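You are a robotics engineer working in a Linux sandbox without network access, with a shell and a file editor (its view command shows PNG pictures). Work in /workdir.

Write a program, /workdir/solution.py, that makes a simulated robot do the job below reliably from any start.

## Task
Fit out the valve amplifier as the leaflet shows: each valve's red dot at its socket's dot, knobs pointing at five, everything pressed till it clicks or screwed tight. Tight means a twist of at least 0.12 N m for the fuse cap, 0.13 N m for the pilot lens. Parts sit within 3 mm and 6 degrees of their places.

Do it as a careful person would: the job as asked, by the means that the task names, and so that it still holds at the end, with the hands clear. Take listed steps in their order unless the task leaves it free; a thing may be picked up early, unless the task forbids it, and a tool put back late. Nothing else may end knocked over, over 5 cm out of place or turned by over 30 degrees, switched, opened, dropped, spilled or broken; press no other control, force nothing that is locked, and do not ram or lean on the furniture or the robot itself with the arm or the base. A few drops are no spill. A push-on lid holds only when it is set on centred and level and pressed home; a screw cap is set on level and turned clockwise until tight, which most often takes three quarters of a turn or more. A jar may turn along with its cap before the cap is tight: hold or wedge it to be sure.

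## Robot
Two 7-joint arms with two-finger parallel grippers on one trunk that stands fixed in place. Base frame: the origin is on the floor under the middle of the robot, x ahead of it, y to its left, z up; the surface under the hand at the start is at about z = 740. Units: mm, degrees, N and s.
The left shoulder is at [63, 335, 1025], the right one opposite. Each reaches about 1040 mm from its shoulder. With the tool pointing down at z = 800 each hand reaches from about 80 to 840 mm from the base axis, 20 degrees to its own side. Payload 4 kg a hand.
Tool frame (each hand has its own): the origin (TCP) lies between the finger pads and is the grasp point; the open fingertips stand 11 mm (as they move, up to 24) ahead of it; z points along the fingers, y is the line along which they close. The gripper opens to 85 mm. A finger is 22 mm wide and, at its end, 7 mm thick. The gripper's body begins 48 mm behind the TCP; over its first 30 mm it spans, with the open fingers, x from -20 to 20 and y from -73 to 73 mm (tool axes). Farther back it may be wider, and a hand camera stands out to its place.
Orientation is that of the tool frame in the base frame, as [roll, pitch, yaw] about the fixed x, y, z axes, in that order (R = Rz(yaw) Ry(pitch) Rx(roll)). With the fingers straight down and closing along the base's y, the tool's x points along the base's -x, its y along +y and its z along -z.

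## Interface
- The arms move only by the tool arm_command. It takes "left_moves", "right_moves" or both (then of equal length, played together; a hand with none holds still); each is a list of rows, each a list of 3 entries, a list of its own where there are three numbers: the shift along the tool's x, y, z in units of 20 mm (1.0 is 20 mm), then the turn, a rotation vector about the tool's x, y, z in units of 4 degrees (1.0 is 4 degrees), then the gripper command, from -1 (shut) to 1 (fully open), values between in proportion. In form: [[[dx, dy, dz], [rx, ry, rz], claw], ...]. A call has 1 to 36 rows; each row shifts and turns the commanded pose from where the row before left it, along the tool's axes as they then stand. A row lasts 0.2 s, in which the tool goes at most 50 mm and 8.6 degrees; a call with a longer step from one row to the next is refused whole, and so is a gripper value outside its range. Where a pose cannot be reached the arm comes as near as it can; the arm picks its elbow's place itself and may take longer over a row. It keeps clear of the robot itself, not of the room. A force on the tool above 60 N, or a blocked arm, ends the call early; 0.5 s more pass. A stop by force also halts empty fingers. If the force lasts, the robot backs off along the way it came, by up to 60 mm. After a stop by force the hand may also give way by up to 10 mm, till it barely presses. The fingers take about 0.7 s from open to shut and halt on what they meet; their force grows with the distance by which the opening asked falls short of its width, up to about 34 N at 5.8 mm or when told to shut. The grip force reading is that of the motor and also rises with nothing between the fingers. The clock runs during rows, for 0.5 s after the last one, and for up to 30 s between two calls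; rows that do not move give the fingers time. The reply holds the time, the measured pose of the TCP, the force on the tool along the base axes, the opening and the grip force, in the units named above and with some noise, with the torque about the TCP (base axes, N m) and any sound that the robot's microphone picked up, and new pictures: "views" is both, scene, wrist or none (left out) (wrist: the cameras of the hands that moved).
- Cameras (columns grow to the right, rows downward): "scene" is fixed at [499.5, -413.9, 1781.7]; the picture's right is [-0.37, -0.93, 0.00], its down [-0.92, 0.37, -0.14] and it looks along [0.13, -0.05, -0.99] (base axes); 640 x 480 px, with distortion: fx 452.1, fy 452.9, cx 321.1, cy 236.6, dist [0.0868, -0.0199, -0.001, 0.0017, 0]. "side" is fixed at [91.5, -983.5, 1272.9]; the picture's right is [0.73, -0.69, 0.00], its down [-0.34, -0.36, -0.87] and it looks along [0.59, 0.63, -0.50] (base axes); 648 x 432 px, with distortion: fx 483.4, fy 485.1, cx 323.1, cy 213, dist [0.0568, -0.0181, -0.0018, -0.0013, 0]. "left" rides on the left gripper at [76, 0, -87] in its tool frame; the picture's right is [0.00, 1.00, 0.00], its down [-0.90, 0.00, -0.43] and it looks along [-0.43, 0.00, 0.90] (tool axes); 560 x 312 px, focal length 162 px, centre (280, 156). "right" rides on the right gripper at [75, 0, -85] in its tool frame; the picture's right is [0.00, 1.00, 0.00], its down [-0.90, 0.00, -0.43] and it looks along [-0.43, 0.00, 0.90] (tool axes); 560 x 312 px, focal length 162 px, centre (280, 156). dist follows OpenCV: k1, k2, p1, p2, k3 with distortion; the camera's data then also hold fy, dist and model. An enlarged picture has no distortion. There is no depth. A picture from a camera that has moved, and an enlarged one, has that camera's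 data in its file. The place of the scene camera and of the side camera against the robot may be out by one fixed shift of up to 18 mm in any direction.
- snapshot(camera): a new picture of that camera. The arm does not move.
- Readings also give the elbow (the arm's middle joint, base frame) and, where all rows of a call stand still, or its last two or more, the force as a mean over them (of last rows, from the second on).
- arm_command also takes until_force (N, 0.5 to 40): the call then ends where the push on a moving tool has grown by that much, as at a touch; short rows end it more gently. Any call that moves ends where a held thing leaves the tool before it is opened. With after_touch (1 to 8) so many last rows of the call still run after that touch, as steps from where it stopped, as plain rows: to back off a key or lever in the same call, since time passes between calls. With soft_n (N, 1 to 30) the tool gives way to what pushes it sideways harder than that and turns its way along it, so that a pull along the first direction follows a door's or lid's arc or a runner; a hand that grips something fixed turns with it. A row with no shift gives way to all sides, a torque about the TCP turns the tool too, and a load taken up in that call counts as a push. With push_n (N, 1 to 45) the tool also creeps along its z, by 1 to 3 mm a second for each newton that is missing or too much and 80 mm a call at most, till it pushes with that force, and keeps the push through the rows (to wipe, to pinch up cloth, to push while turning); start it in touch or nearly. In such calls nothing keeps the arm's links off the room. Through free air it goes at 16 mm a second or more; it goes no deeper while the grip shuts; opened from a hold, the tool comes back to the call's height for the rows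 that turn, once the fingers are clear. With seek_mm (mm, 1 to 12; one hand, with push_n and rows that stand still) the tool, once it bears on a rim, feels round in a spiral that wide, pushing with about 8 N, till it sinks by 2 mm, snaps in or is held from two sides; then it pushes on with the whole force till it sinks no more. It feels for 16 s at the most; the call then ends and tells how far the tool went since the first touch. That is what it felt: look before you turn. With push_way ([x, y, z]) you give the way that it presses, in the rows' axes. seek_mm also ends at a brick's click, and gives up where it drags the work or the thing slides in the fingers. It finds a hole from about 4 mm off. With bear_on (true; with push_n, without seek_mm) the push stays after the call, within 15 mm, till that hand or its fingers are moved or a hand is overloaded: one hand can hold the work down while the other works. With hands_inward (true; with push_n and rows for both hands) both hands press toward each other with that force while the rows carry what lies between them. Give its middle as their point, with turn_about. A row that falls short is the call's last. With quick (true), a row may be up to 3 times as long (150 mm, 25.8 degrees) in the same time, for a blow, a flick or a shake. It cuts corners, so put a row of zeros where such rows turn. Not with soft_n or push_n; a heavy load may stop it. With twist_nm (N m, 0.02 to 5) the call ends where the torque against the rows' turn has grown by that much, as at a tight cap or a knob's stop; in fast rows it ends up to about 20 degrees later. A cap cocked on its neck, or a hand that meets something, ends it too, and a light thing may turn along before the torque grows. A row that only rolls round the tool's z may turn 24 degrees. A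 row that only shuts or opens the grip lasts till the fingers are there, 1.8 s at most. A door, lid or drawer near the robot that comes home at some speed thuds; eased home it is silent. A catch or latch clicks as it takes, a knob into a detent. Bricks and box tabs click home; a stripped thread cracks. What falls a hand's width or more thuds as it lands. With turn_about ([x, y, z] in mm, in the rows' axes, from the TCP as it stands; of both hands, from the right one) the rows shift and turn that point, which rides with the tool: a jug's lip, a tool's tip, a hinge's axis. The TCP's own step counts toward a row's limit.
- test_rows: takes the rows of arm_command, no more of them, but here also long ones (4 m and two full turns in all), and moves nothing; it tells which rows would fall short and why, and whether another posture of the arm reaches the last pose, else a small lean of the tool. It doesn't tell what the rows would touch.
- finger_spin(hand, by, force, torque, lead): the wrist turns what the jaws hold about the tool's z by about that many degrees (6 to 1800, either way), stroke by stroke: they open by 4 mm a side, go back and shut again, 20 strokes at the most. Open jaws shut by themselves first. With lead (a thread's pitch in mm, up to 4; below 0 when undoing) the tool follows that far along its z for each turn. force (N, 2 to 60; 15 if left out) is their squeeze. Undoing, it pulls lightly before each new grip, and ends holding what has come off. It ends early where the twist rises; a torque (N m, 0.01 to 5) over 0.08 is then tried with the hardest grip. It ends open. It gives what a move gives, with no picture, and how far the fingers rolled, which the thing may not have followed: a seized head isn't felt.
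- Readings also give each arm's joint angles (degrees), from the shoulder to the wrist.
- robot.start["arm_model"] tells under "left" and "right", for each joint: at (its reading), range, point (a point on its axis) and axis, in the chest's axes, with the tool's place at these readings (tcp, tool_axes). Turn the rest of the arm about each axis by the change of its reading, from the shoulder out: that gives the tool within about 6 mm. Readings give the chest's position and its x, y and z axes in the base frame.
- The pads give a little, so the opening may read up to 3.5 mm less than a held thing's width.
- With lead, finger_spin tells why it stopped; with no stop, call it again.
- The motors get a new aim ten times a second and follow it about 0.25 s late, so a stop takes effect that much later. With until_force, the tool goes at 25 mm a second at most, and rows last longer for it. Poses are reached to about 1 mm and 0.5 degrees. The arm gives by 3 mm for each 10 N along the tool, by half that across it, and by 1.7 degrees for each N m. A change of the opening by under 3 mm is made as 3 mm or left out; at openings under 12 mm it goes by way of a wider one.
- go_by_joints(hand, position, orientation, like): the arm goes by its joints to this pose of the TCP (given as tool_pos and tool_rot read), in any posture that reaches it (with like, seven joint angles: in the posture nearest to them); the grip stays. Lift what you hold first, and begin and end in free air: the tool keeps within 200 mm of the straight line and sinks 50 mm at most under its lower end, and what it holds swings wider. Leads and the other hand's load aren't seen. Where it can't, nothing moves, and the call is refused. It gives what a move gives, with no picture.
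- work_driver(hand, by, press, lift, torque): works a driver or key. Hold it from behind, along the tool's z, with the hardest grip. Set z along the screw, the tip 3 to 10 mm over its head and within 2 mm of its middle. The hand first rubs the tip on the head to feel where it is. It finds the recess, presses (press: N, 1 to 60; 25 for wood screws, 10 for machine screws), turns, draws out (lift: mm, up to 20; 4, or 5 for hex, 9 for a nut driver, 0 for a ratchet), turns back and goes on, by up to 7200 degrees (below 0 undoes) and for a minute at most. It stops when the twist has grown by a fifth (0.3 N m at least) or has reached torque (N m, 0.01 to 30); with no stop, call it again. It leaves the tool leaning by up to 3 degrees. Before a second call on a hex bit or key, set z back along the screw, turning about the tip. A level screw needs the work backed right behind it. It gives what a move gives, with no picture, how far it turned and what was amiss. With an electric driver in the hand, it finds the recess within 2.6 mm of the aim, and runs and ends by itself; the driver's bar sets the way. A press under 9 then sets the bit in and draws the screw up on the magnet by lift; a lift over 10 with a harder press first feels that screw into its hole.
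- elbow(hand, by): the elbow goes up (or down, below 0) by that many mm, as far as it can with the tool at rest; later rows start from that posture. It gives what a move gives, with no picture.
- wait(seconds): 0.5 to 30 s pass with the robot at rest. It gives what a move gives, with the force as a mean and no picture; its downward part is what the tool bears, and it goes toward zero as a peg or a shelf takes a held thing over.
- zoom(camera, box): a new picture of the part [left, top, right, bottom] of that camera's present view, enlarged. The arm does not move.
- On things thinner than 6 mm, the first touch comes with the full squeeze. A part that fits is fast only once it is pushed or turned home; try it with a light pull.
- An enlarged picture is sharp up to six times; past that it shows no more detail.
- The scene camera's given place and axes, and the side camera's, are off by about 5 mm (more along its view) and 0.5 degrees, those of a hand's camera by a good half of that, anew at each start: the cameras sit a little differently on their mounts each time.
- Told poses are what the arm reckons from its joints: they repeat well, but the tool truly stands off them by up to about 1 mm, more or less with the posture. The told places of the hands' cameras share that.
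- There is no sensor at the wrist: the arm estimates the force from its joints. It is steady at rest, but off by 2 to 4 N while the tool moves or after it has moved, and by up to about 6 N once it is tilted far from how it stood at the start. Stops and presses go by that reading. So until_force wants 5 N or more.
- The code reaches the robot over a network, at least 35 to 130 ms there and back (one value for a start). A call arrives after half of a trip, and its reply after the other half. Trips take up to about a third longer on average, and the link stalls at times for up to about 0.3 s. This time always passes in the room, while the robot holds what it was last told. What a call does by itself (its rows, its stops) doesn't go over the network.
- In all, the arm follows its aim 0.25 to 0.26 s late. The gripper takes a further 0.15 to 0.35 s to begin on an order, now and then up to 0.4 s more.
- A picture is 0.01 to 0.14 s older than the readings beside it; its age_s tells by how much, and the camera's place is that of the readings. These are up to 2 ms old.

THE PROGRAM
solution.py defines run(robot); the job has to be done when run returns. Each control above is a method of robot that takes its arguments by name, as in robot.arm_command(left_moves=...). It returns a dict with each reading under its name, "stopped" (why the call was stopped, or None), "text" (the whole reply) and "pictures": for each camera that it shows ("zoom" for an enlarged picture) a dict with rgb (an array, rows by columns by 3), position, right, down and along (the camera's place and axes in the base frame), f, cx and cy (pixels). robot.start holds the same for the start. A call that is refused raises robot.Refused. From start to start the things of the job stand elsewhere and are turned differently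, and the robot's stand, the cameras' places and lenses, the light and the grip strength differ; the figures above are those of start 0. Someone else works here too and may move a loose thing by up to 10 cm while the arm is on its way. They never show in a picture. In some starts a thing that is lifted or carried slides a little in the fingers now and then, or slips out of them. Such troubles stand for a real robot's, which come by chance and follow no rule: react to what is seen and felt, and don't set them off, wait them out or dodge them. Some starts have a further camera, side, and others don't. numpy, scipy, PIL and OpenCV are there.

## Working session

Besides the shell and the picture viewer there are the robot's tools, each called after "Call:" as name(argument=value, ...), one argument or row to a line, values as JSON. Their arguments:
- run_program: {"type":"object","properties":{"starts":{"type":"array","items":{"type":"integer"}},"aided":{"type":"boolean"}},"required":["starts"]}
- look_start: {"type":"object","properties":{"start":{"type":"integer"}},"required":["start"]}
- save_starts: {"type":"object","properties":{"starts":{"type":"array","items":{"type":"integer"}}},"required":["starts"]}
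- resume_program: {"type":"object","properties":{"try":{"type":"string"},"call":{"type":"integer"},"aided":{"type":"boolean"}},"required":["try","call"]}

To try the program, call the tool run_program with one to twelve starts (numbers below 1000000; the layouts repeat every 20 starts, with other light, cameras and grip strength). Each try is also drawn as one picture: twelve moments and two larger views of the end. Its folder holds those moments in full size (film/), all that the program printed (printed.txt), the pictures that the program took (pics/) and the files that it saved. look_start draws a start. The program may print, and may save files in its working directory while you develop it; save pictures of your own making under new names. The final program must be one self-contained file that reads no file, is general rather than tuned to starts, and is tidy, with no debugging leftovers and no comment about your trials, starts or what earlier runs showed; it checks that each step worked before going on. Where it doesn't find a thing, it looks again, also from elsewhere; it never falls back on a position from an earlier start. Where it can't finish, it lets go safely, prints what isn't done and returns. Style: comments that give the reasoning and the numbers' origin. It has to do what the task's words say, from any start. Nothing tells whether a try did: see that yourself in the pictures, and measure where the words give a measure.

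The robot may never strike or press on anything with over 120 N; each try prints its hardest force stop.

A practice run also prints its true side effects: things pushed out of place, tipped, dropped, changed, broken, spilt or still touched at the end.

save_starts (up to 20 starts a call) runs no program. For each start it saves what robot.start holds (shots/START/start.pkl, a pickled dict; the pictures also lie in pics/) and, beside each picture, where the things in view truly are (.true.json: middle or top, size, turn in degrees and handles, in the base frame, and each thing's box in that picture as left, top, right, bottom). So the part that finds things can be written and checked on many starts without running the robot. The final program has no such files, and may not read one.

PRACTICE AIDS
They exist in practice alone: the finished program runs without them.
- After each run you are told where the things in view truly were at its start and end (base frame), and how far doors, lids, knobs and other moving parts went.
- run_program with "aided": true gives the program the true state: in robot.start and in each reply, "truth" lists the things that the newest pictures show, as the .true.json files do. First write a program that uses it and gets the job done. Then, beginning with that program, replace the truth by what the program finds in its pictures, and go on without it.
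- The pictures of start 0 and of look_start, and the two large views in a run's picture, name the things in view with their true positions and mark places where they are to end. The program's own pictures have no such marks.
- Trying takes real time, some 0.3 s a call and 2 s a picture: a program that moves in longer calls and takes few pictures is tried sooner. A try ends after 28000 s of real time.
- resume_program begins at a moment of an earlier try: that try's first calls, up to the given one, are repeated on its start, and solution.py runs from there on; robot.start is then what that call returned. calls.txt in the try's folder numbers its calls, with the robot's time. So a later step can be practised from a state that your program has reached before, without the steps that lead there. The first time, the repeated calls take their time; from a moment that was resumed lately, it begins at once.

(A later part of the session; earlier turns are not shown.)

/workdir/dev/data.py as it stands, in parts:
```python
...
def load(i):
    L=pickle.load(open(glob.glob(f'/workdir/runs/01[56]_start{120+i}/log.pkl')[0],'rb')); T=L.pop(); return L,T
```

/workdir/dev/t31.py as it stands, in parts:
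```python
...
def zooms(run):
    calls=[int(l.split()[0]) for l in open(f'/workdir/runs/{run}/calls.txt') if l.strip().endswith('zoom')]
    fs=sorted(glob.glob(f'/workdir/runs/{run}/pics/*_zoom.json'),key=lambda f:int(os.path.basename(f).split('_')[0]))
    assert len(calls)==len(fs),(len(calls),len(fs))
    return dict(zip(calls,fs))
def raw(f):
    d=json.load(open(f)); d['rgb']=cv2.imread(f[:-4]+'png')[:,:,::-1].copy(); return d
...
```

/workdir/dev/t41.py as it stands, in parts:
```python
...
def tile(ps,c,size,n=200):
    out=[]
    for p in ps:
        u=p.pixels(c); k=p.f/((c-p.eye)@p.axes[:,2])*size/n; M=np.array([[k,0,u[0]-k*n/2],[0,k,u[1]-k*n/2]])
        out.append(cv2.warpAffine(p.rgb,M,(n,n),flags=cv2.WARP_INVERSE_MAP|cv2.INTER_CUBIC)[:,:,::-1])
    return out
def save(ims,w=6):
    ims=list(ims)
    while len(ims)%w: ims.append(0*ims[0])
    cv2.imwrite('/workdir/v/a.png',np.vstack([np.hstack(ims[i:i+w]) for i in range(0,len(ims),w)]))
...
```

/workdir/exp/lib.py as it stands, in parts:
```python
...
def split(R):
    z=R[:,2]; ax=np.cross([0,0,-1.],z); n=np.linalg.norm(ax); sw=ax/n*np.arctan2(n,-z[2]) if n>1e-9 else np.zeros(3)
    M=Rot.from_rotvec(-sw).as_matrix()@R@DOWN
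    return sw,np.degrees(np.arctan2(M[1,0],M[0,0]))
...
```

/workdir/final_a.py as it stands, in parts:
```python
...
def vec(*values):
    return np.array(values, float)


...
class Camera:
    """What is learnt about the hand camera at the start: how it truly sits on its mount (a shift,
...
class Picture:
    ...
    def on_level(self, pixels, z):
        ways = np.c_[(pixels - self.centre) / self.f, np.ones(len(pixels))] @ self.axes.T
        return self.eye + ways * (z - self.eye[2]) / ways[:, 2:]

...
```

Call:
run_program(
  starts=[342,343,345,346,347,348,349,350,351,352,353,354],
)

```text
start 342: the program ran to its end; ended at 1953 s after 772 calls; force stops 0; side effects: none; picture: runs/078_start342/film.png
truly, at the start (base frame, mm): glass fuse middle [576.0, -702.0, 760.0], turned -81.0 degrees; pilot bulb middle [474.0, -681.0, 752.0], turned -28.0 degrees; guard rail middle [713.0, -211.0, 814.0], turned 5.0 degrees; guard rail middle [761.0, -206.0, 814.0], turned 5.0 degrees; rectifier valve middle [624.0, -153.0, 756.0], turned -86.0 degrees; power valve middle [562.0, -117.0, 756.0], turned -85.0 degrees; power valve middle [451.0, -189.0, 756.0], turned 147.0 degrees; preamp valve middle [592.0, -294.0, 750.0], turned 89.0 degrees; shield can middle [587.0, -435.0, 754.0], turned 130.0 degrees; preamp valve middle [562.0, -247.0, 782.0], turned -58.0 degrees; shield can middle [443.0, -420.0, 754.0], turned -44.0 degrees; preamp valve middle [484.0, -283.0, 750.0], turned -116.0 degrees; shield can middle [592.0, -508.0, 754.0], turned -20.0 degrees; pointer knob middle [492.0, -587.0, 750.0], turned -13.0 degrees; pointer knob middle [572.0, -609.0, 750.0], turned 114.0 degrees; pointer knob middle [415.0, -580.0, 750.0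], turned -160.0 degrees
truly, at the end (base frame, mm): glass fuse middle [728.0, -390.0, 798.0], turned -49.0 degrees; pilot bulb middle [679.0, -390.0, 806.0], turned 17.0 degrees; guard rail middle [741.0, -657.0, 844.0], turned -90.0 degrees; guard rail middle [741.0, -323.0, 844.0], turned -90.0 degrees; rectifier valve middle [795.0, -443.0, 838.0], turned -90.0 degrees; power valve middle [795.0, -545.0, 845.0], turned -90.0 degrees; power valve middle [795.0, -494.0, 845.0], turned -89.0 degrees; preamp valve middle [734.0, -574.0, 823.0], turned -90.0 degrees; shield can middle [734.0, -522.0, 826.0], turned 45.0 degrees; preamp valve middle [734.0, -470.0, 823.0], turned -90.0 degrees; shield can middle [734.0, -470.0, 826.0], turned -76.0 degrees; preamp valve middle [734.0, -522.0, 823.0], turned -90.0 degrees; shield can middle [734.0, -574.0, 826.0], turned 150.0 degrees; pointer knob middle [677.0, -525.0, 808.0], turned -90.0 degrees; pointer knob middle [677.0, -590.0, 808.0], turned -90.0 degrees; pointer knob middle [677.0, -460.0, 808.0], turned -90.0 degrees

start 343: the program ran to its end; ended at 1785 s after 738 calls; force stops 0; side effects: none; picture: runs/078_start343/film.png
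truly, at the start (base frame, mm): pilot bulb middle [565.0, -598.0, 752.0], turned 113.0 degrees; guard rail middle [794.0, -208.0, 814.0], turned 11.0 degrees; guard rail middle [841.0, -199.0, 814.0], turned 11.0 degrees; rectifier valve middle [661.0, -129.0, 756.0], turned -119.0 degrees; power valve middle [646.0, -193.0, 798.0], turned -129.0 degrees; power valve middle [474.0, -172.0, 756.0], turned -108.0 degrees; preamp valve middle [707.0, -248.0, 782.0], turned -119.0 degrees; shield can middle [607.0, -539.0, 754.0], turned -96.0 degrees; preamp valve middle [647.0, -249.0, 782.0], turned -44.0 degrees; shield can middle [549.0, -498.0, 754.0], turned -160.0 degrees; preamp valve middle [508.0, -273.0, 750.0], turned -37.0 degrees; shield can middle [564.0, -406.0, 754.0], turned 7.0 degrees; pointer knob middle [483.0, -480.0, 750.0], turned -73.0 degrees; pointer knob middle [608.0, -637.0, 750.0], turned -166.0 degrees; pointer knob middle [493.0, -715.0, 750.0], turned 80.0 degrees; fuse cap middle [474.0, -553.0, 750.0], turned 42.0 degrees
truly, at the end (base frame, mm): pilot bulb middle [678.0, -390.0, 806.0], turned 142.0 degrees; guard rail middle [740.0, -657.0, 844.0], turned 90.0 degrees; guard rail middle [741.0, -323.0, 844.0], turned 90.0 degrees; rectifier valve middle [795.0, -443.0, 838.0], turned -90.0 degrees; power valve middle [795.0, -545.0, 845.0], turned -90.0 degrees; power valve middle [795.0, -494.0, 845.0], turned -89.0 degrees; preamp valve middle [734.0, -522.0, 823.0], turned -90.0 degrees; shield can middle [734.0, -574.0, 826.0], turned -90.0 degrees; preamp valve middle [734.0, -470.0, 823.0], turned -90.0 degrees; shield can middle [734.0, -522.0, 826.0], turned -142.0 degrees; preamp valve middle [734.0, -574.0, 823.0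], turned -90.0 degrees; shield can middle [734.0, -470.0, 826.0], turned 48.0 degrees; pointer knob middle [677.0, -460.0, 808.0], turned -90.0 degrees; pointer knob middle [677.0, -590.0, 808.0], turned -90.0 degrees; pointer knob middle [677.0, -525.0, 808.0], turned -92.0 degrees; fuse cap middle [728.0, -390.0, 807.0], turned 72.0 degrees

start 345: the program ran to its end; ended at 1555 s after 650 calls; force stops 0; side effects: none; picture: runs/078_start345/film.png
truly, at the start (base frame, mm): glass fuse middle [779.0, -784.0, 760.0], turned -100.0 degrees; pilot bulb middle [580.0, -443.0, 752.0], turned 105.0 degrees; guard rail middle [788.0, -195.0, 814.0], turned 1.0 degrees; guard rail middle [836.0, -193.0, 814.0], turned 1.0 degrees; rectifier valve middle [674.0, -107.0, 756.0], turned -8.0 degrees; power valve middle [645.0, -189.0, 798.0], turned -130.0 degrees; power valve middle [481.0, -315.0, 756.0], turned -3.0 degrees; preamp valve middle [705.0, -245.0, 782.0], turned -120.0 degrees; shield can middle [499.0, -624.0, 754.0], turned 30.0 degrees; preamp valve middle [645.0, -245.0, 782.0], turned -45.0 degrees; shield can middle [602.0, -379.0, 754.0], turned -3.0 degrees; preamp valve middle [426.0, -348.0, 750.0], turned 65.0 degrees; shield can middle [445.0, -403.0, 754.0], turned 82.0 degrees; pointer knob middle [453.0, -509.0, 750.0], turned -90.0 degrees; pointer knob middle [601.0, -588.0, 750.0], turned 117.0 degrees; pointer knob middle [619.0, -713.0, 750.0], turned -62.0 degrees
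truly, at the end (base frame, mm): glass fuse middle [729.0, -390.0, 798.0], turned -100.0 degrees; pilot bulb middle [678.0, -390.0, 806.0], turned 120.0 degrees; guard rail middle [741.0, -657.0, 844.0], turned -90.0 degrees; guard rail middle [741.0, -323.0, 844.0], turned -90.0 degrees; rectifier valve middle [795.0, -443.0, 838.0], turned -90.0 degrees; power valve middle [795.0, -545.0, 845.0], turned -90.0 degrees; power valve middle [795.0, -494.0, 845.0], turned -89.0 degrees; preamp valve middle [734.0, -522.0, 823.0], turned -90.0 degrees; shield can middle [734.0, -522.0, 826.0], turned 106.0 degrees; preamp valve middle [734.0, -470.0, 823.0], turned -90.0 degrees; shield can middle [734.0, -574.0, 826.0], turned -44.0 degrees; preamp valve middle [734.0, -574.0, 823.0], turned -90.0 degrees; shield can middle [734.0, -470.0, 826.0], turned 62.0 degrees; pointer knob middle [677.0, -460.0, 808.0], turned -90.0 degrees; pointer knob middle [677.0, -590.0, 808.0], turned -90.0 degrees; pointer knob middle [677.0, -525.0, 808.0], turned -91.0 degrees

start 346: the program ran to its end; ended at 1734 s after 710 calls; force stops 0; side effects: none; picture: runs/078_start346/film.png
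truly, at the start (base frame, mm): pilot bulb middle [488.0, -667.0, 752.0], turned -56.0 degrees; guard rail middle [804.0, -198.0, 814.0], turned 2.0 degrees; guard rail middle [852.0, -197.0, 814.0], turned 2.0 degrees; rectifier valve middle [716.0, -98.0, 756.0], turned 63.0 degrees; power valve middle [642.0, -128.0, 756.0], turned 97.0 degrees; power valve middle [518.0, -111.0, 756.0], turned -17.0 degrees; preamp valve middle [721.0, -260.0, 782.0], turned -122.0 degrees; shield can middle [562.0, -409.0, 754.0], turned 154.0 degrees; preamp valve middle [661.0, -258.0, 782.0], turned -47.0 degrees; shield can middle [495.0, -318.0, 754.0], turned -64.0 degrees; preamp valve middle [496.0, -220.0, 750.0], turned -168.0 degrees; shield can middle [577.0, -476.0, 754.0], turned -23.0 degrees; pointer knob middle [521.0, -575.0, 750.0], turned 33.0 degrees; pointer knob middle [579.0, -561.0, 750.0], turned 73.0 degrees; pointer knob middle [442.0, -546.0, 750.0], turned -84.0 degrees; fuse cap middle [487.0, -805.0, 750.0], turned 20.0 degrees
truly, at the end (base frame, mm): pilot bulb middle [678.0, -390.0, 806.0], turned -11.0 degrees; guard rail middle [741.0, -657.0, 844.0], turned -90.0 degrees; guard rail middle [740.0, -323.0, 844.0], turned -90.0 degrees; rectifier valve middle [795.0, -443.0, 838.0], turned -90.0 degrees; power valve middle [795.0, -494.0, 845.0], turned -89.0 degrees; power valve middle [795.0, -545.0, 845.0], turned -89.0 degrees; preamp valve middle [734.0, -522.0, 823.0], turned -90.0 degrees; shield can middle [734.0, -574.0, 826.0], turned 86.0 degrees; preamp valve middle [734.0, -470.0, 823.0], turned -90.0 degrees; shield can middle [734.0, -470.0, 826.0], turned 48.0 degrees; preamp valve middle [734.0, -574.0, 823.0], turned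 -90.0 degrees; shield can middle [734.0, -522.0, 826.0], turned 106.0 degrees; pointer knob middle [677.0, -525.0, 808.0], turned -90.0 degrees; pointer knob middle [677.0, -590.0, 808.0], turned -88.0 degrees; pointer knob middle [677.0, -460.0, 808.0], turned -90.0 degrees; fuse cap middle [728.0, -390.0, 807.0], turned 66.0 degrees

start 347: the program ran to its end; ended at 1763 s after 728 calls; force stops 0; side effects: none; picture: runs/078_start347/film.png
truly, at the start (base frame, mm): pilot bulb middle [720.0, -791.0, 752.0], turned 146.0 degrees; guard rail middle [788.0, -178.0, 814.0], turned 6.0 degrees; guard rail middle [836.0, -173.0, 814.0], turned 6.0 degrees; rectifier valve middle [705.0, -189.0, 791.0], turned -65.0 degrees; power valve middle [659.0, -125.0, 756.0], turned -51.0 degrees; power valve middle [528.0, -120.0, 756.0], turned 77.0 degrees; preamp valve middle [714.0, -297.0, 750.0], turned -85.0 degrees; shield can middle [578.0, -396.0, 754.0], turned -102.0 degrees; preamp valve middle [645.0, -245.0, 782.0], turned -45.0 degrees; shield can middle [376.0, -248.0, 754.0], turned 74.0 degrees; preamp valve middle [593.0, -321.0, 750.0], turned -110.0 degrees; shield can middle [493.0, -336.0, 754.0], turned -48.0 degrees; pointer knob middle [487.0, -476.0, 750.0], turned 22.0 degrees; pointer knob middle [576.0, -626.0, 750.0], turned 57.0 degrees; pointer knob middle [492.0, -534.0, 750.0], turned -139.0 degrees; fuse cap middle [612.0, -502.0, 750.0], turned 149.0 degrees
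truly, at the end (base frame, mm): pilot bulb middle [678.0, -390.0, 806.0], turned 176.0 degrees; guard rail middle [740.0, -657.0, 844.0], turned 90.0 degrees; guard rail middle [741.0, -323.0, 844.0], turned -90.0 degrees; rectifier valve middle [795.0, -443.0, 838.0], turned -90.0 degrees; power valve middle [795.0, -494.0, 845.0], turned -90.0 degrees; power valve middle [795.0, -545.0, 845.0], turned -90.0 degrees; preamp valve middle [734.0, -574.0, 823.0], turned -90.0 degrees; shield can middle [734.0, -574.0, 826.0], turned -76.0 degrees; preamp valve middle [734.0, -470.0, 823.0], turned -90.0 degrees; shield can middle [734.0, -470.0, 826.0], turned 30.0 degrees; preamp valve middle [734.0, -522.0, 823.0], turned -90.0 degrees; shield can middle [734.0, -522.0, 826.0], turned 46.0 degrees; pointer knob middle [677.0, -525.0, 808.0], turned -90.0 degrees; pointer knob middle [677.0, -590.0, 808.0], turned -88.0 degrees; pointer knob middle [677.0, -460.0, 808.0], turned -90.0 degrees; fuse cap middle [728.0, -390.0, 807.0], turned 164.0 degrees

start 348: the program ran to its end; ended at 2185 s after 864 calls; force stops 0; side effects: none; picture: runs/078_start348/film.png
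truly, at the start (base frame, mm): glass fuse middle [597.0, -740.0, 760.0], turned -94.0 degrees; pilot bulb middle [621.0, -684.0, 752.0], turned 72.0 degrees; guard rail middle [779.0, -192.0, 814.0], turned -7.0 degrees; guard rail middle [827.0, -199.0, 814.0], turned -7.0 degrees; rectifier valve middle [671.0, -72.0, 756.0], turned 90.0 degrees; power valve middle [668.0, -127.0, 756.0], turned 121.0 degrees; power valve middle [499.0, -121.0, 756.0], turned -82.0 degrees; preamp valve middle [705.0, -245.0, 782.0], turned -120.0 degrees; shield can middle [429.0, -299.0, 754.0], turned -86.0 degrees; preamp valve middle [644.0, -287.0, 750.0], turned 81.0 degrees; shield can middle [535.0, -343.0, 754.0], turned -120.0 degrees; preamp valve middle [540.0, -210.0, 750.0], turned 3.0 degrees; shield can middle [573.0, -635.0, 754.0], turned 142.0 degrees; pointer knob middle [530.0, -421.0, 750.0], turned 148.0 degrees; pointer knob middle [582.0, -508.0, 750.0], turned -127.0 degrees; pointer knob middle [515.0, -560.0, 750.0], turned -169.0 degrees
truly, at the end (base frame, mm): pilot bulb middle [678.0, -390.0, 806.0], turned 56.0 degrees; guard rail middle [741.0, -657.0, 844.0], turned -90.0 degrees; guard rail middle [740.0, -323.0, 844.0], turned -90.0 degrees; rectifier valve middle [795.0, -443.0, 838.0], turned -90.0 degrees; power valve middle [795.0, -494.0, 845.0], turned -88.0 degrees; power valve middle [795.0, -545.0, 845.0], turned -89.0 degrees; preamp valve middle [734.0, -470.0, 823.0], turned -90.0 degrees; shield can middle [734.0, -470.0, 826.0], turned 57.0 degrees; preamp valve middle [734.0, -574.0, 823.0], turned -90.0 degrees; shield can middle [734.0, -522.0, 826.0], turned 59.0 degrees; preamp valve middle [734.0, -522.0, 823.0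], turned -90.0 degrees; shield can middle [734.0, -574.0, 826.0], turned -93.0 degrees; pointer knob middle [677.0, -590.0, 808.0], turned -89.0 degrees; pointer knob middle [677.0, -460.0, 808.0], turned -89.0 degrees; pointer knob middle [677.0, -525.0, 808.0], turned -90.0 degrees; fuse cap middle [728.0, -390.0, 807.0], turned -140.0 degrees

start 349: the program ran to its end; ended at 1959 s after 819 calls; force stops 0; side effects: none; picture: runs/078_start349/film.png
truly, at the start (base frame, mm): glass fuse middle [719.0, -710.0, 760.0], turned -101.0 degrees; pilot bulb middle [526.0, -681.0, 752.0], turned 94.0 degrees; guard rail middle [788.0, -199.0, 814.0], turned 4.0 degrees; guard rail middle [836.0, -196.0, 814.0], turned 4.0 degrees; rectifier valve middle [688.0, -115.0, 756.0], turned 58.0 degrees; power valve middle [645.0, -189.0, 798.0], turned -130.0 degrees; power valve middle [431.0, -230.0, 756.0], turned 131.0 degrees; preamp valve middle [717.0, -290.0, 750.0], turned -92.0 degrees; shield can middle [536.0, -462.0, 754.0], turned 17.0 degrees; preamp valve middle [653.0, -291.0, 750.0], turned -108.0 degrees; shield can middle [447.0, -456.0, 754.0], turned 82.0 degrees; preamp valve middle [527.0, -304.0, 750.0], turned -7.0 degrees; shield can middle [592.0, -392.0, 754.0], turned 43.0 degrees; pointer knob middle [481.0, -592.0, 750.0], turned -31.0 degrees; pointer knob middle [540.0, -609.0, 750.0], turned -177.0 degrees; pointer knob middle [555.0, -545.0, 750.0], turned 39.0 degrees
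truly, at the end (base frame, mm): glass fuse middle [728.0, -389.0, 798.0], turned -71.0 degrees; pilot bulb middle [678.0, -390.0, 806.0], turned 125.0 degrees; guard rail middle [741.0, -657.0, 844.0], turned -90.0 degrees; guard rail middle [741.0, -323.0, 844.0], turned -90.0 degrees; rectifier valve middle [795.0, -443.0, 838.0], turned -90.0 degrees; power valve middle [795.0, -545.0, 845.0], turned -90.0 degrees; power valve middle [795.0, -494.0, 845.0], turned -90.0 degrees; preamp valve middle [734.0, -522.0, 823.0], turned -90.0 degrees; shield can middle [734.0, -522.0, 826.0], turned 45.0 degrees; preamp valve middle [734.0, -574.0, 823.0], turned -90.0 degrees; shield can middle [734.0, -470.0, 826.0], turned 47.0 degrees; preamp valve middle [734.0, -470.0, 823.0], turned -91.0 degrees; shield can middle [734.0, -574.0, 826.0], turned 170.0 degrees; pointer knob middle [677.0, -525.0, 808.0], turned -90.0 degrees; pointer knob middle [677.0, -460.0, 808.0], turned -90.0 degrees; pointer knob middle [677.0, -590.0, 808.0], turned -90.0 degrees

start 350: the program ran to its end; ended at 1555 s after 648 calls; force stops 0; side effects: none; picture: runs/078_start350/film.png
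truly, at the start (base frame, mm): glass fuse middle [572.0, -736.0, 760.0], turned -58.0 degrees; pilot bulb middle [794.0, -810.0, 752.0], turned 144.0 degrees; guard rail middle [782.0, -196.0, 814.0], turned -6.0 degrees; guard rail middle [830.0, -201.0, 814.0], turned -6.0 degrees; rectifier valve middle [705.0, -189.0, 791.0], turned -65.0 degrees; power valve middle [667.0, -113.0, 756.0], turned 100.0 degrees; power valve middle [475.0, -199.0, 756.0], turned -22.0 degrees; preamp valve middle [705.0, -245.0, 782.0], turned -120.0 degrees; shield can middle [507.0, -299.0, 754.0], turned -144.0 degrees; preamp valve middle [645.0, -245.0, 782.0], turned -45.0 degrees; shield can middle [600.0, -320.0, 754.0], turned -45.0 degrees; preamp valve middle [471.0, -263.0, 750.0], turned -55.0 degrees; shield can middle [594.0, -394.0, 754.0], turned -2.0 degrees; pointer knob middle [478.0, -410.0, 750.0], turned 132.0 degrees; pointer knob middle [515.0, -483.0, 750.0], turned 156.0 degrees; pointer knob middle [429.0, -541.0, 750.0], turned -121.0 degrees
truly, at the end (base frame, mm): glass fuse middle [729.0, -390.0, 798.0], turned -13.0 degrees; pilot bulb middle [678.0, -390.0, 806.0], turned -156.0 degrees; guard rail middle [741.0, -657.0, 844.0], turned -90.0 degrees; guard rail middle [741.0, -323.0, 844.0], turned -90.0 degrees; rectifier valve middle [795.0, -443.0, 838.0], turned -90.0 degrees; power valve middle [795.0, -494.0, 845.0], turned -90.0 degrees; power valve middle [795.0, -545.0, 845.0], turned -90.0 degrees; preamp valve middle [734.0, -522.0, 823.0], turned -90.0 degrees; shield can middle [734.0, -574.0, 826.0], turned 180.0 degrees; preamp valve middle [734.0, -470.0, 823.0], turned -91.0 degrees; shield can middle [734.0, -522.0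, 826.0], turned 163.0 degrees; preamp valve middle [734.0, -574.0, 823.0], turned -90.0 degrees; shield can middle [734.0, -470.0, 826.0], turned -73.0 degrees; pointer knob middle [677.0, -590.0, 808.0], turned -90.0 degrees; pointer knob middle [677.0, -525.0, 808.0], turned -90.0 degrees; pointer knob middle [677.0, -460.0, 808.0], turned -90.0 degrees

start 351: the program ran to its end; ended at 1852 s after 736 calls; force stops 0; side effects: none; picture: runs/078_start351/film.png
truly, at the start (base frame, mm): pilot bulb middle [613.0, -609.0, 752.0], turned -99.0 degrees; guard rail middle [781.0, -177.0, 814.0], turned -13.0 degrees; guard rail middle [828.0, -187.0, 814.0], turned -13.0 degrees; rectifier valve middle [661.0, -170.0, 791.0], turned -76.0 degrees; power valve middle [603.0, -158.0, 798.0], turned -141.0 degrees; power valve middle [544.0, -146.0, 798.0], turned -41.0 degrees; preamp valve middle [705.0, -231.0, 750.0], turned -15.0 degrees; shield can middle [566.0, -322.0, 754.0], turned 131.0 degrees; preamp valve middle [592.0, -213.0, 782.0], turned -56.0 degrees; shield can middle [446.0, -594.0, 754.0], turned 109.0 degrees; preamp valve middle [494.0, -158.0, 750.0], turned -27.0 degrees; shield can middle [457.0, -346.0, 754.0], turned 155.0 degrees; pointer knob middle [450.0, -482.0, 750.0], turned 73.0 degrees; pointer knob middle [531.0, -592.0, 750.0], turned 44.0 degrees; pointer knob middle [577.0, -730.0, 750.0], turned -104.0 degrees; fuse cap middle [544.0, -493.0, 750.0], turned -61.0 degrees
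truly, at the end (base frame, mm): pilot bulb middle [679.0, -390.0, 806.0], turned -99.0 degrees; guard rail middle [740.0, -657.0, 844.0], turned -90.0 degrees; guard rail middle [740.0, -323.0, 844.0], turned -90.0 degrees; rectifier valve middle [795.0, -443.0, 838.0], turned -90.0 degrees; power valve middle [795.0, -545.0, 845.0], turned -90.0 degrees; power valve middle [795.0, -494.0, 845.0], turned -91.0 degrees; preamp valve middle [734.0, -522.0, 823.0], turned -90.0 degrees; shield can middle [734.0, -470.0, 826.0], turned -77.0 degrees; preamp valve middle [734.0, -470.0, 823.0], turned -90.0 degrees; shield can middle [734.0, -574.0, 826.0], turned -90.0 degrees; preamp valve middle [734.0, -574.0, 823.0], turned -90.0 degrees; shield can middle [734.0, -522.0, 826.0], turned 58.0 degrees; pointer knob middle [677.0, -525.0, 808.0], turned -91.0 degrees; pointer knob middle [677.0, -590.0, 808.0], turned -91.0 degrees; pointer knob middle [677.0, -460.0, 808.0], turned -90.0 degrees; fuse cap middle [728.0, -390.0, 807.0], turned -46.0 degrees

start 352: the program ran to its end; ended at 1846 s after 755 calls; force stops 0; side effects: none; picture: runs/078_start352/film.png
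truly, at the start (base frame, mm): glass fuse middle [610.0, -735.0, 760.0], turned -106.0 degrees; pilot bulb middle [451.0, -473.0, 752.0], turned 17.0 degrees; guard rail middle [756.0, -219.0, 814.0], turned 22.0 degrees; guard rail middle [800.0, -201.0, 814.0], turned 22.0 degrees; rectifier valve middle [641.0, -134.0, 759.0], turned 71.0 degrees; power valve middle [590.0, -184.0, 798.0], turned -146.0 degrees; power valve middle [533.0, -168.0, 798.0], turned -46.0 degrees; preamp valve middle [679.0, -249.0, 750.0], turned -20.0 degrees; shield can middle [578.0, -366.0, 754.0], turned -159.0 degrees; preamp valve middle [575.0, -238.0, 782.0], turned -61.0 degrees; shield can middle [512.0, -486.0, 754.0], turned 20.0 degrees; preamp valve middle [459.0, -211.0, 750.0], turned 142.0 degrees; shield can middle [496.0, -394.0, 754.0], turned -142.0 degrees; pointer knob middle [592.0, -520.0, 750.0], turned -127.0 degrees; pointer knob middle [572.0, -627.0, 750.0], turned 19.0 degrees; pointer knob middle [455.0, -617.0, 750.0], turned 155.0 degrees
truly, at the end (base frame, mm): pilot bulb middle [677.0, -390.0, 806.0], turned 32.0 degrees; guard rail middle [741.0, -657.0, 844.0], turned 90.0 degrees; guard rail middle [741.0, -323.0, 844.0], turned 90.0 degrees; rectifier valve middle [795.0, -443.0, 838.0], turned -90.0 degrees; power valve middle [795.0, -545.0, 845.0], turned -90.0 degrees; power valve middle [795.0, -494.0, 845.0], turned -89.0 degrees; preamp valve middle [734.0, -574.0, 823.0], turned -91.0 degrees; shield can middle [734.0, -574.0, 826.0], turned -48.0 degrees; preamp valve middle [734.0, -470.0, 823.0], turned -91.0 degrees; shield can middle [734.0, -470.0, 826.0], turned 62.0 degrees; preamp valve middle [734.0, -522.0, 823.0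], turned -89.0 degrees; shield can middle [734.0, -522.0, 826.0], turned 59.0 degrees; pointer knob middle [677.0, -460.0, 808.0], turned -90.0 degrees; pointer knob middle [677.0, -590.0, 808.0], turned -90.0 degrees; pointer knob middle [677.0, -525.0, 808.0], turned -90.0 degrees; fuse cap middle [728.0, -390.0, 807.0], turned -11.0 degrees

start 353: the program ran to its end; ended at 1918 s after 767 calls; force stops 0; side effects: none; picture: runs/078_start353/film.png
truly, at the start (base frame, mm): pilot bulb middle [475.0, -762.0, 752.0], turned 37.0 degrees; guard rail middle [792.0, -222.0, 814.0], turned 0.0 degrees; guard rail middle [840.0, -223.0, 814.0], turned 0.0 degrees; rectifier valve middle [688.0, -109.0, 756.0], turned -174.0 degrees; power valve middle [657.0, -93.0, 756.0], turned 174.0 degrees; power valve middle [539.0, -112.0, 756.0], turned -142.0 degrees; preamp valve middle [749.0, -243.0, 750.0], turned -12.0 degrees; shield can middle [457.0, -182.0, 754.0], turned -81.0 degrees; preamp valve middle [645.0, -245.0, 782.0], turned -45.0 degrees; shield can middle [469.0, -403.0, 754.0], turned -169.0 degrees; preamp valve middle [521.0, -258.0, 750.0], turned 152.0 degrees; shield can middle [574.0, -315.0, 754.0], turned -60.0 degrees; pointer knob middle [579.0, -383.0, 750.0], turned 66.0 degrees; pointer knob middle [544.0, -546.0, 750.0], turned 146.0 degrees; pointer knob middle [473.0, -541.0, 750.0], turned -44.0 degrees; fuse cap middle [555.0, -430.0, 750.0], turned -16.0 degrees
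truly, at the end (base frame, mm): pilot bulb middle [679.0, -390.0, 806.0], turned 82.0 degrees; guard rail middle [741.0, -657.0, 844.0], turned -90.0 degrees; guard rail middle [740.0, -323.0, 844.0], turned -90.0 degrees; rectifier valve middle [795.0, -443.0, 838.0], turned -90.0 degrees; power valve middle [795.0, -494.0, 845.0], turned -92.0 degrees; power valve middle [795.0, -545.0, 845.0], turned -90.0 degrees; preamp valve middle [734.0, -574.0, 823.0], turned -90.0 degrees; shield can middle [734.0, -470.0, 826.0], turned 57.0 degrees; preamp valve middle [734.0, -470.0, 823.0], turned -90.0 degrees; shield can middle [734.0, -574.0, 826.0], turned -60.0 degrees; preamp valve middle [734.0, -522.0, 823.0], turned -89.0 degrees; shield can middle [734.0, -522.0, 826.0], turned 58.0 degrees; pointer knob middle [677.0, -590.0, 808.0], turned -90.0 degrees; pointer knob middle [677.0, -525.0, 808.0], turned -88.0 degrees; pointer knob middle [677.0, -460.0, 808.0], turned -89.0 degrees; fuse cap middle [728.0, -390.0, 807.0], turned 3.0 degrees

start 354: the program ran to its end; ended at 1849 s after 773 calls; force stops 0; side effects: none; picture: runs/078_start354/film.png
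truly, at the start (base frame, mm): pilot bulb middle [719.0, -804.0, 752.0], turned -178.0 degrees; guard rail middle [793.0, -168.0, 814.0], turned -7.0 degrees; guard rail middle [840.0, -174.0, 814.0], turned -7.0 degrees; rectifier valve middle [705.0, -189.0, 791.0], turned -65.0 degrees; power valve middle [661.0, -116.0, 756.0], turned -30.0 degrees; power valve middle [503.0, -183.0, 756.0], turned -36.0 degrees; preamp valve middle [705.0, -245.0, 782.0], turned -120.0 degrees; shield can middle [540.0, -306.0, 754.0], turned -47.0 degrees; preamp valve middle [645.0, -245.0, 782.0], turned -45.0 degrees; shield can middle [480.0, -377.0, 754.0], turned -9.0 degrees; preamp valve middle [597.0, -289.0, 750.0], turned -98.0 degrees; shield can middle [591.0, -426.0, 754.0], turned 75.0 degrees; pointer knob middle [602.0, -561.0, 750.0], turned -154.0 degrees; pointer knob middle [467.0, -564.0, 750.0], turned -32.0 degrees; pointer knob middle [575.0, -618.0, 750.0], turned -157.0 degrees; fuse cap middle [446.0, -777.0, 750.0], turned 122.0 degrees
truly, at the end (base frame, mm): pilot bulb middle [677.0, -390.0, 806.0], turned -147.0 degrees; guard rail middle [741.0, -657.0, 844.0], turned -90.0 degrees; guard rail middle [741.0, -323.0, 844.0], turned -90.0 degrees; rectifier valve middle [795.0, -443.0, 838.0], turned -91.0 degrees; power valve middle [795.0, -494.0, 845.0], turned -90.0 degrees; power valve middle [795.0, -545.0, 845.0], turned -90.0 degrees; preamp valve middle [734.0, -522.0, 823.0], turned -90.0 degrees; shield can middle [734.0, -522.0, 826.0], turned 166.0 degrees; preamp valve middle [734.0, -470.0, 823.0], turned -90.0 degrees; shield can middle [734.0, -470.0, 826.0], turned -72.0 degrees; preamp valve middle [734.0, -574.0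, 823.0], turned -90.0 degrees; shield can middle [734.0, -574.0, 826.0], turned -179.0 degrees; pointer knob middle [677.0, -590.0, 808.0], turned -90.0 degrees; pointer knob middle [677.0, -525.0, 808.0], turned -93.0 degrees; pointer knob middle [677.0, -460.0, 808.0], turned -90.0 degrees; fuse cap middle [728.0, -390.0, 807.0], turned 168.0 degrees
```

```bash
cd /workdir; for r in runs/078*; do echo "$r printed=[$(cat $r/printed.txt | head -3)] spins=$(grep -c finger_spin $r/calls.txt) $(cmp $r/solution.py solution.py && echo same)"; done; ls runs/078_start342 runs/078_start342/film; ls runs/078_start342/pics | tail -4; grep -v 'arm_command$\|zoom$' runs/078_start342/calls.txt | head; cat dev/t31.py | head -20
```

```text
runs/078_start342 printed=[] spins=2 same
runs/078_start343 printed=[] spins=2 same
runs/078_start345 printed=[] spins=2 same
runs/078_start346 printed=[] spins=2 same
runs/078_start347 printed=[] spins=2 same
runs/078_start348 printed=[] spins=2 same
runs/078_start349 printed=[] spins=2 same
runs/078_start350 printed=[] spins=2 same
runs/078_start351 printed=[] spins=2 same
runs/078_start352 printed=[] spins=2 same
runs/078_start353 printed=[] spins=2 same
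runs/078_start354 printed=[] spins=2 same
runs/078_start342:
calls.txt
film
film.png
pics
printed.txt
solution.py

runs/078_start342/film:
00_0s.png
01_38s.png
02_86s.png
03_183s.png
04_301s.png
05_437s.png
06_679s.png
07_934s.png
08_1160s.png
09_1358s.png
10_1759s.png
11_1953s.png
815_zoom.json
815_zoom.png
831_zoom.json
831_zoom.png
18 38.0 s elbow
38 73.0 s elbow
59 149.2 s elbow
64 158.4 s elbow
68 174.8 s elbow
98 237.6 s elbow
107 264.4 s elbow
118 294.9 s elbow
134 338.0 s elbow
166 417.5 s elbow
from kit import *
import re
def zooms(run):
    calls=[int(l.split()[0]) for l in open(f'/workdir/runs/{run}/calls.txt') if l.strip().endswith('zoom')]
    fs=sorted(glob.glob(f'/workdir/runs/{run}/pics/*_zoom.json'),key=lambda f:int(os.path.basename(f).split('_')[0]))
    assert len(calls)==len(fs),(len(calls),len(fs))
    return dict(zip(calls,fs))
def raw(f):
    d=json.load(open(f)); d['rgb']=cv2.imread(f[:-4]+'png')[:,:,::-1].copy(); return d
if __name__=='__main__':
  D=[]
  for run in sorted(os.path.basename(r) for r in glob.glob('/workdir/runs/03[89]_start*')):
    try: Z=zooms(run)
    except AssertionError as e: print(run,e); continue
    cks=sorted(glob.glob(f'/workdir/runs/{run}/ck_*.pkl'),key=lambda f:int(f.split('_')[-1][:-4]))
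    if not cks: continue
    J=ck(cks[0].split('runs/')[1]); cam=J.arm.camera; ch=J.bench.chassis
    for l in open(f'/workdir/runs/{run}/log.txt'):
        m=re.match(r'\s*\d+\s+(\d+) < inspect (\w+) valve \[([^\]]*)\] yaw(\S+) .*\[T +\[([^\]]*)\] y(\S+) t(\d+)',l)
        if m:
```

View /workdir/runs/078_start348/film.png

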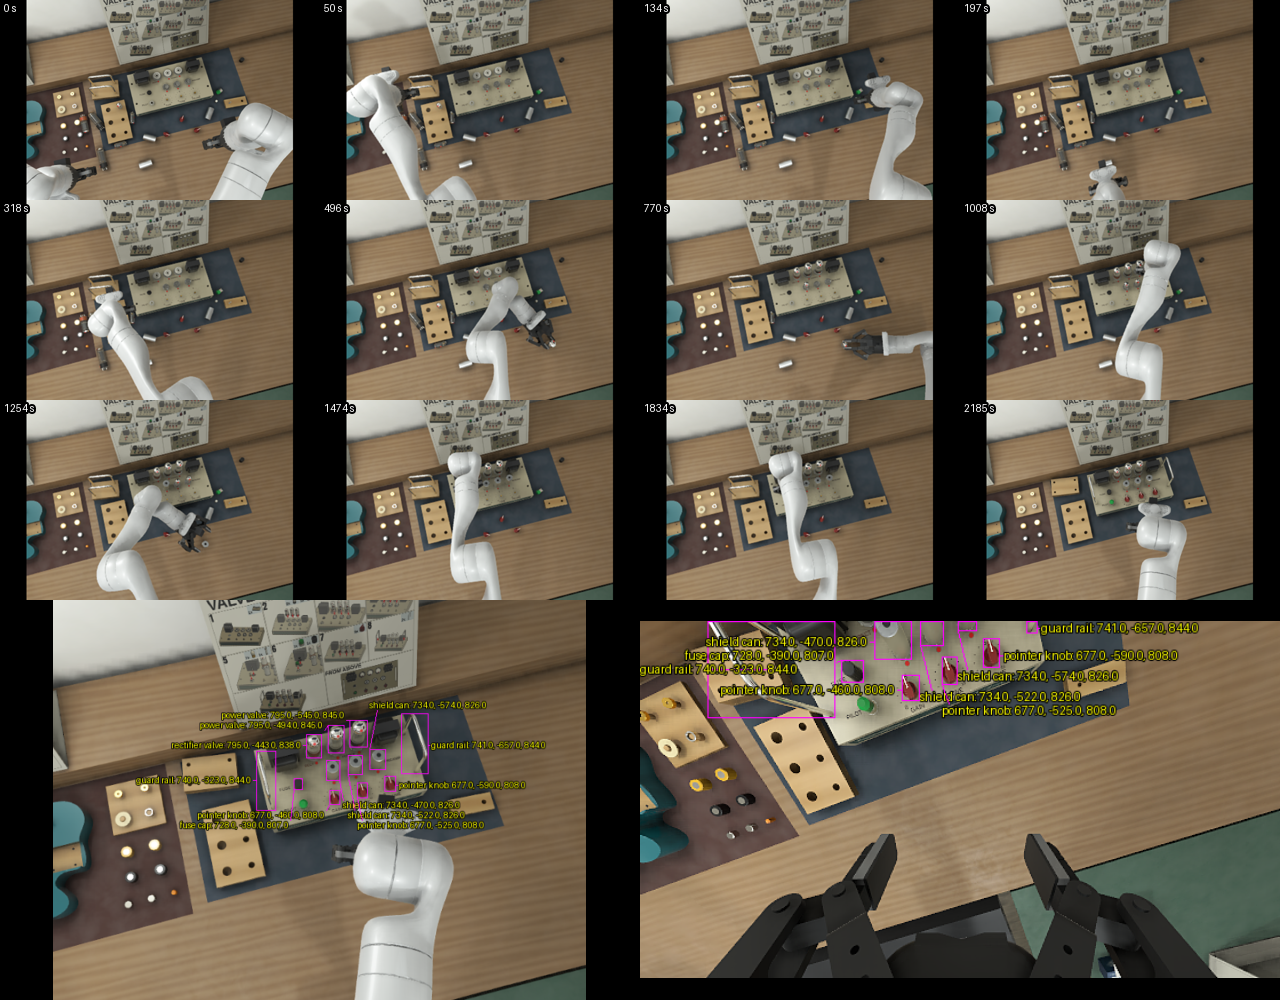

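```bash
cd /workdir/dev; cat > t83.py <<'E'
from t41 import *
import sys
cam=Camera(); rows=[]
for r in sorted(glob.glob('/workdir/runs/%s*'%sys.argv[1])):
    run=os.path.basename(r); Z=zooms(run)
    spins=[int(l.split()[0]) for l in open(r+'/calls.txt') if 'finger_spin' in l]
    def at(k): return Picture(raw(Z[k]),cam)
    def aimed(p): return p.on_level(np.array([[p.rgb.shape[1]/2,p.rgb.shape[0]/2]]),806)[0]
    before=[k for k in sorted(Z) if k<spins[0] and np.linalg.norm((aimed(at(k))-vec(728,-390,806))[:2])<14][-1]
    a=min(k for k in Z if k>spins[0]); b=min(k for k in Z if k>spins[-1])
    ims=tile([at(before)],vec(728,-390,806),50,150)+tile([at(a)],vec(678,-390,815),50,150)+tile([at(b)],vec(728,-390,812),50,150)
    ims=[i.copy() for i in ims]; cv2.putText(ims[0],run[-3:],(2,14),0,.5,(0,0,255),2)
    rows+=ims
save(rows,9)
E
python3 t83.py 078
```

```text
(no output)
```

View /workdir/v/a.png

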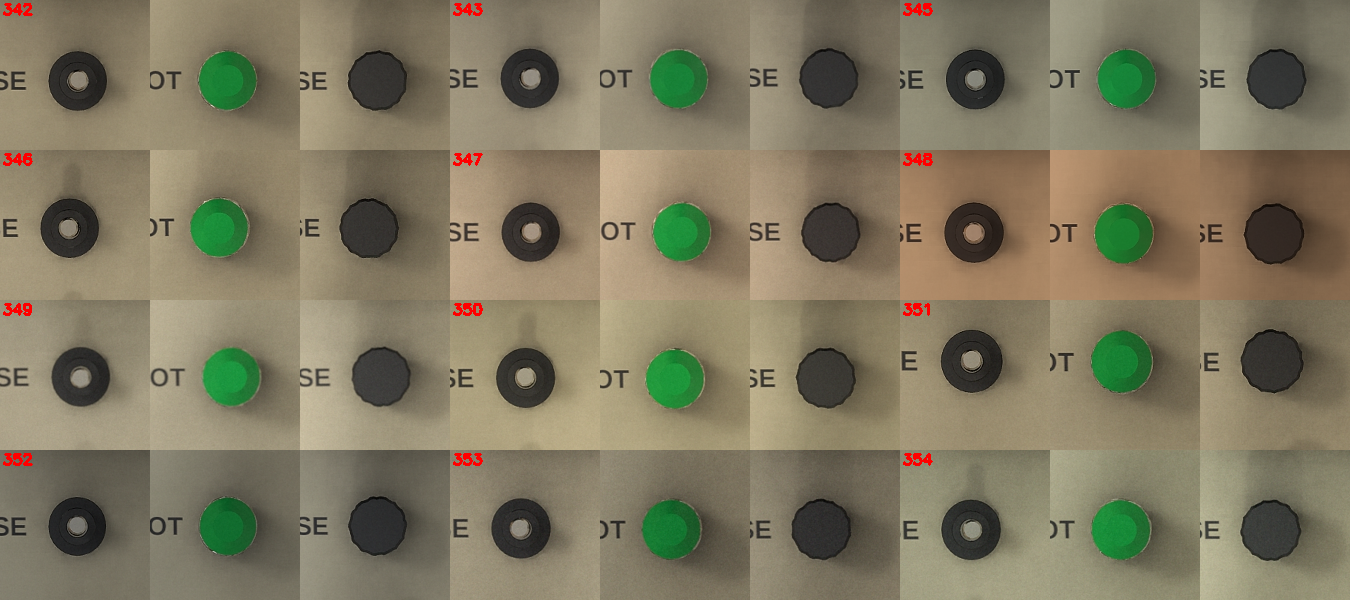

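```bash
cd /workdir; cat exp/job.py; grep -n "def restore" -A25 exp/dev.py; cat dev/resume.txt; cd dev; cat > t84.py <<'E'
from t41 import *
import sys
cam=Camera()
for r in sorted(glob.glob('/workdir/runs/%s*'%sys.argv[1])):
    run=os.path.basename(r); Z=zooms(run); out=[]
    for k in sorted(Z):
        d=json.load(open(Z[k])); 
        if d['position'][2]>1075:
            p=Picture(raw(Z[k]),cam); c=p.on_level(np.array([[p.rgb.shape[1]/2,p.rgb.shape[0]/2]]),740)[0]
            out.append((k,int(c[0]),int(c[1]),int(d['position'][2])))
    print(run[-3:],[o for o in out[12:]])
E
python3 t84.py 078
```

```text
trace(Arm,"untwist"); trace(Scout,"examine","look_again"); trace(Mover,'grasp','put_down','nudge','restage'); trace(Fitter,'install','inspect','recover','make_room','fit_part')
_fp=Fitter.fit_part
def fit_part(s,h): _fp(s,h); save(s,'ck_%d.pkl'%DEV.calls)
Fitter.fit_part=fit_part
_ts=Scout.take_stock
def take_stock(s,*a):
    _ts(s,*a); say('STOCK missing',{k.name:s.bench.missing(k) for k in {**HOLDERS,**KIT} if s.bench.missing(k)}); save(s,'ck_%d.pkl'%DEV.calls)
Scout.take_stock=take_stock
def spy(s):
    if not DEV.truth or not s.held: return
    DEV.snapshot(camera='right'); c=s.carried(); T=[x for x in DEV.truth if x['name'][-4:]==c.shape.name[-4:] and np.linalg.norm(vec(*x['centre'])-c.middle)<40]
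    say('INHAND',c.shape.name,'A',angles_of(s.arm.axes),'w',s.arm.width,[(vec(*x['centre'])-c.middle,x['yaw'],x['tilt']) for x in T],'yaw %.0f'%c.yaw)
    DEV.known[:]=[o for o in DEV.known if np.linalg.norm(vec(*o['centre'])-c.middle)>40 or o['name'][-4:]!=c.shape.name[-4:]]
_tv=Scout.travel
def travel(s,*a): _tv(s,*a); spy(s)
Scout.travel=travel
_run=run
def run(robot):
    DEV.__init__(robot); r=open('/workdir/dev/resume.txt').read().split(); DEV.verbose='v' in r
    try:
        if robot.start['clock']>0:
            J=restore('/workdir/runs/%s/ck_%s.pkl'%tuple(r[:2])); J=J[0] if isinstance(J,tuple) else J; DEV.calls=int(r[1]); J.__class__=Fitter; J.arm.clicked=False; J.arm.joints=robot.start['right_joint angles']
            for s in STEPS[len(J.bench.fitted):]: J.fit_part(J.home_of(*s))
        else: _run(DEV)
    except Exception: say('CRASH',traceback.format_exc()[-900:]); print('CRASH')
24:def restore(name): return Un(open(name,'rb')).load()
25-class Rb:
26-    calls=0; truth=[]; known=[]; pics=0; verbose=False
27-    def __init__(s,robot): s.robot=robot; s.start=robot.start
28-    def __getattr__(s,n):
29-        f=getattr(s.robot,n)
30-        if not callable(f) or isinstance(f,type): return f
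31-        def g(**k):
32-            if time.time()-T0>LIMIT: raise TimeoutError
33-            r=f(**k); s.calls+=1
34-            if r.get('truth'):
35-                s.truth=r['truth']
36-                for x in s.truth:
37-                    m=[o for o in s.known if o['name']==x['name'] and np.linalg.norm(vec(*o['centre'])-x['centre'])<18]
38-                    if m:
39-                        o=m[0]
40-                        if np.linalg.norm(vec(*o['centre'])-x['centre'])>1.5 or abs(o['tilt']-x['tilt'])>=3 or (x['tilt']<45 and x['name'][-4:] in('alve','knob','rail') and abs(wrap(o['yaw']-x['yaw']))>=3):
41-                            say('MOVED',x['name'],o['centre'],o['yaw'],o['tilt'],'->',x['centre'],x['yaw'],x['tilt']); o.update(x)
42-                    else: s.known.append(dict(x))
43-            if 'right_tool_pos' in r:
44-                print(s.calls,n,*r['right_tool_pos'],*angles_of(Rotation.from_euler('xyz',r['right_tool_rot'],degrees=True).as_matrix()).round(1),*r['right_elbow'],*r['right_joint angles'],file=open('elbow.txt','a'))
45-                extra=[l for l in r['text'].split('\n') if not l.startswith(('left_','right_','clock','chest','right joints allow','left joints allow','truth'))]
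46-                opts={a:b for a,b in k.items() if a not in('right_moves','left_moves','views','push_way','like')}
47-                if s.verbose or opts or r['stopped'] or 'heard' in r['text']:
48-                    say('     ',n[:6],opts,np.array(r['right_tool_pos']),'F',np.array(r['right_force']),'w',r['right_width'],[e[:110] for e in extra if e])
49-            return r
072_start315 690
342 [(347, 576, -184, 1121), (662, 622, -481, 1099), (747, 739, -654, 1104), (771, 739, -321, 1103)]
343 [(417, 550, -496, 1099), (552, 399, -675, 1098), (712, 741, -654, 1103), (737, 741, -320, 1102)]
345 [(48, 834, -192, 1075), (50, 786, -193, 1075), (626, 739, -655, 1104), (649, 739, -320, 1104)]
346 [(313, 499, -217, 1099), (686, 741, -655, 1103), (709, 742, -321, 1104)]
347 [(670, 788, -174, 1075), (672, 788, -174, 1120), (700, 740, -654, 1104), (703, 836, -171, 1075), (727, 740, -321, 1103)]
348 [(365, 560, -283, 1100), (480, 446, -567, 1099), (836, 741, -654, 1104), (863, 739, -320, 1104)]
349 [(51, 787, -199, 1075), (303, 643, -182, 1123), (320, 643, -182, 1123), (338, 595, -287, 1100), (418, 608, -304, 1101), (764, 834, -196, 1075), (795, 738, -656, 1104), (818, 738, -321, 1104)]
350 [(624, 741, -655, 1103), (647, 740, -321, 1103)]
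351 [(293, 500, -128, 1099), (633, 479, -484, 1100), (712, 741, -655, 1104), (715, 829, -186, 1075), (735, 741, -322, 1104)]
352 [(156, 443, -744, 1099), (515, 443, -543, 1099), (731, 739, -656, 1103), (754, 739, -322, 1103)]
353 [(148, 697, -109, 1097), (260, 656, -93, 1100), (384, 750, -121, 1100), (743, 739, -656, 1104), (766, 739, -322, 1103)]
354 [(235, 495, -619, 1099), (357, 595, -299, 1097), (720, 740, -656, 1104), (731, 740, -656, 1104), (772, 741, -322, 1103)]
```

```bash
cd /workdir/dev; cat > t85.py <<'E'
from t41 import *
EV={342:(347,662),343:(417,552),346:(313,),348:(365,480),349:(303,320,338,418),351:(293,633),352:(156,515),353:(148,260,384),354:(235,357)}
ims=[]
for s,cs in EV.items():
    Z=zooms(f'078_start{s}'); K=sorted(Z)
    for c in cs:
        i=K.index(c)
        for k in K[i-3:i+2]:
            im=raw(Z[k])['rgb'][:,:,::-1]; h,w=im.shape[:2]; m=min(h,w); im=cv2.resize(im[(h-m)//2:(h+m)//2,(w-m)//2:(w+m)//2],(150,150),interpolation=cv2.INTER_AREA)
            cv2.putText(im,f'{s} {k}',(2,12),0,.42,(0,255,255) if k!=c else (0,0,255),1); ims.append(im)
save(ims,10)
E
python3 t85.py
```

```text
(no output)
```

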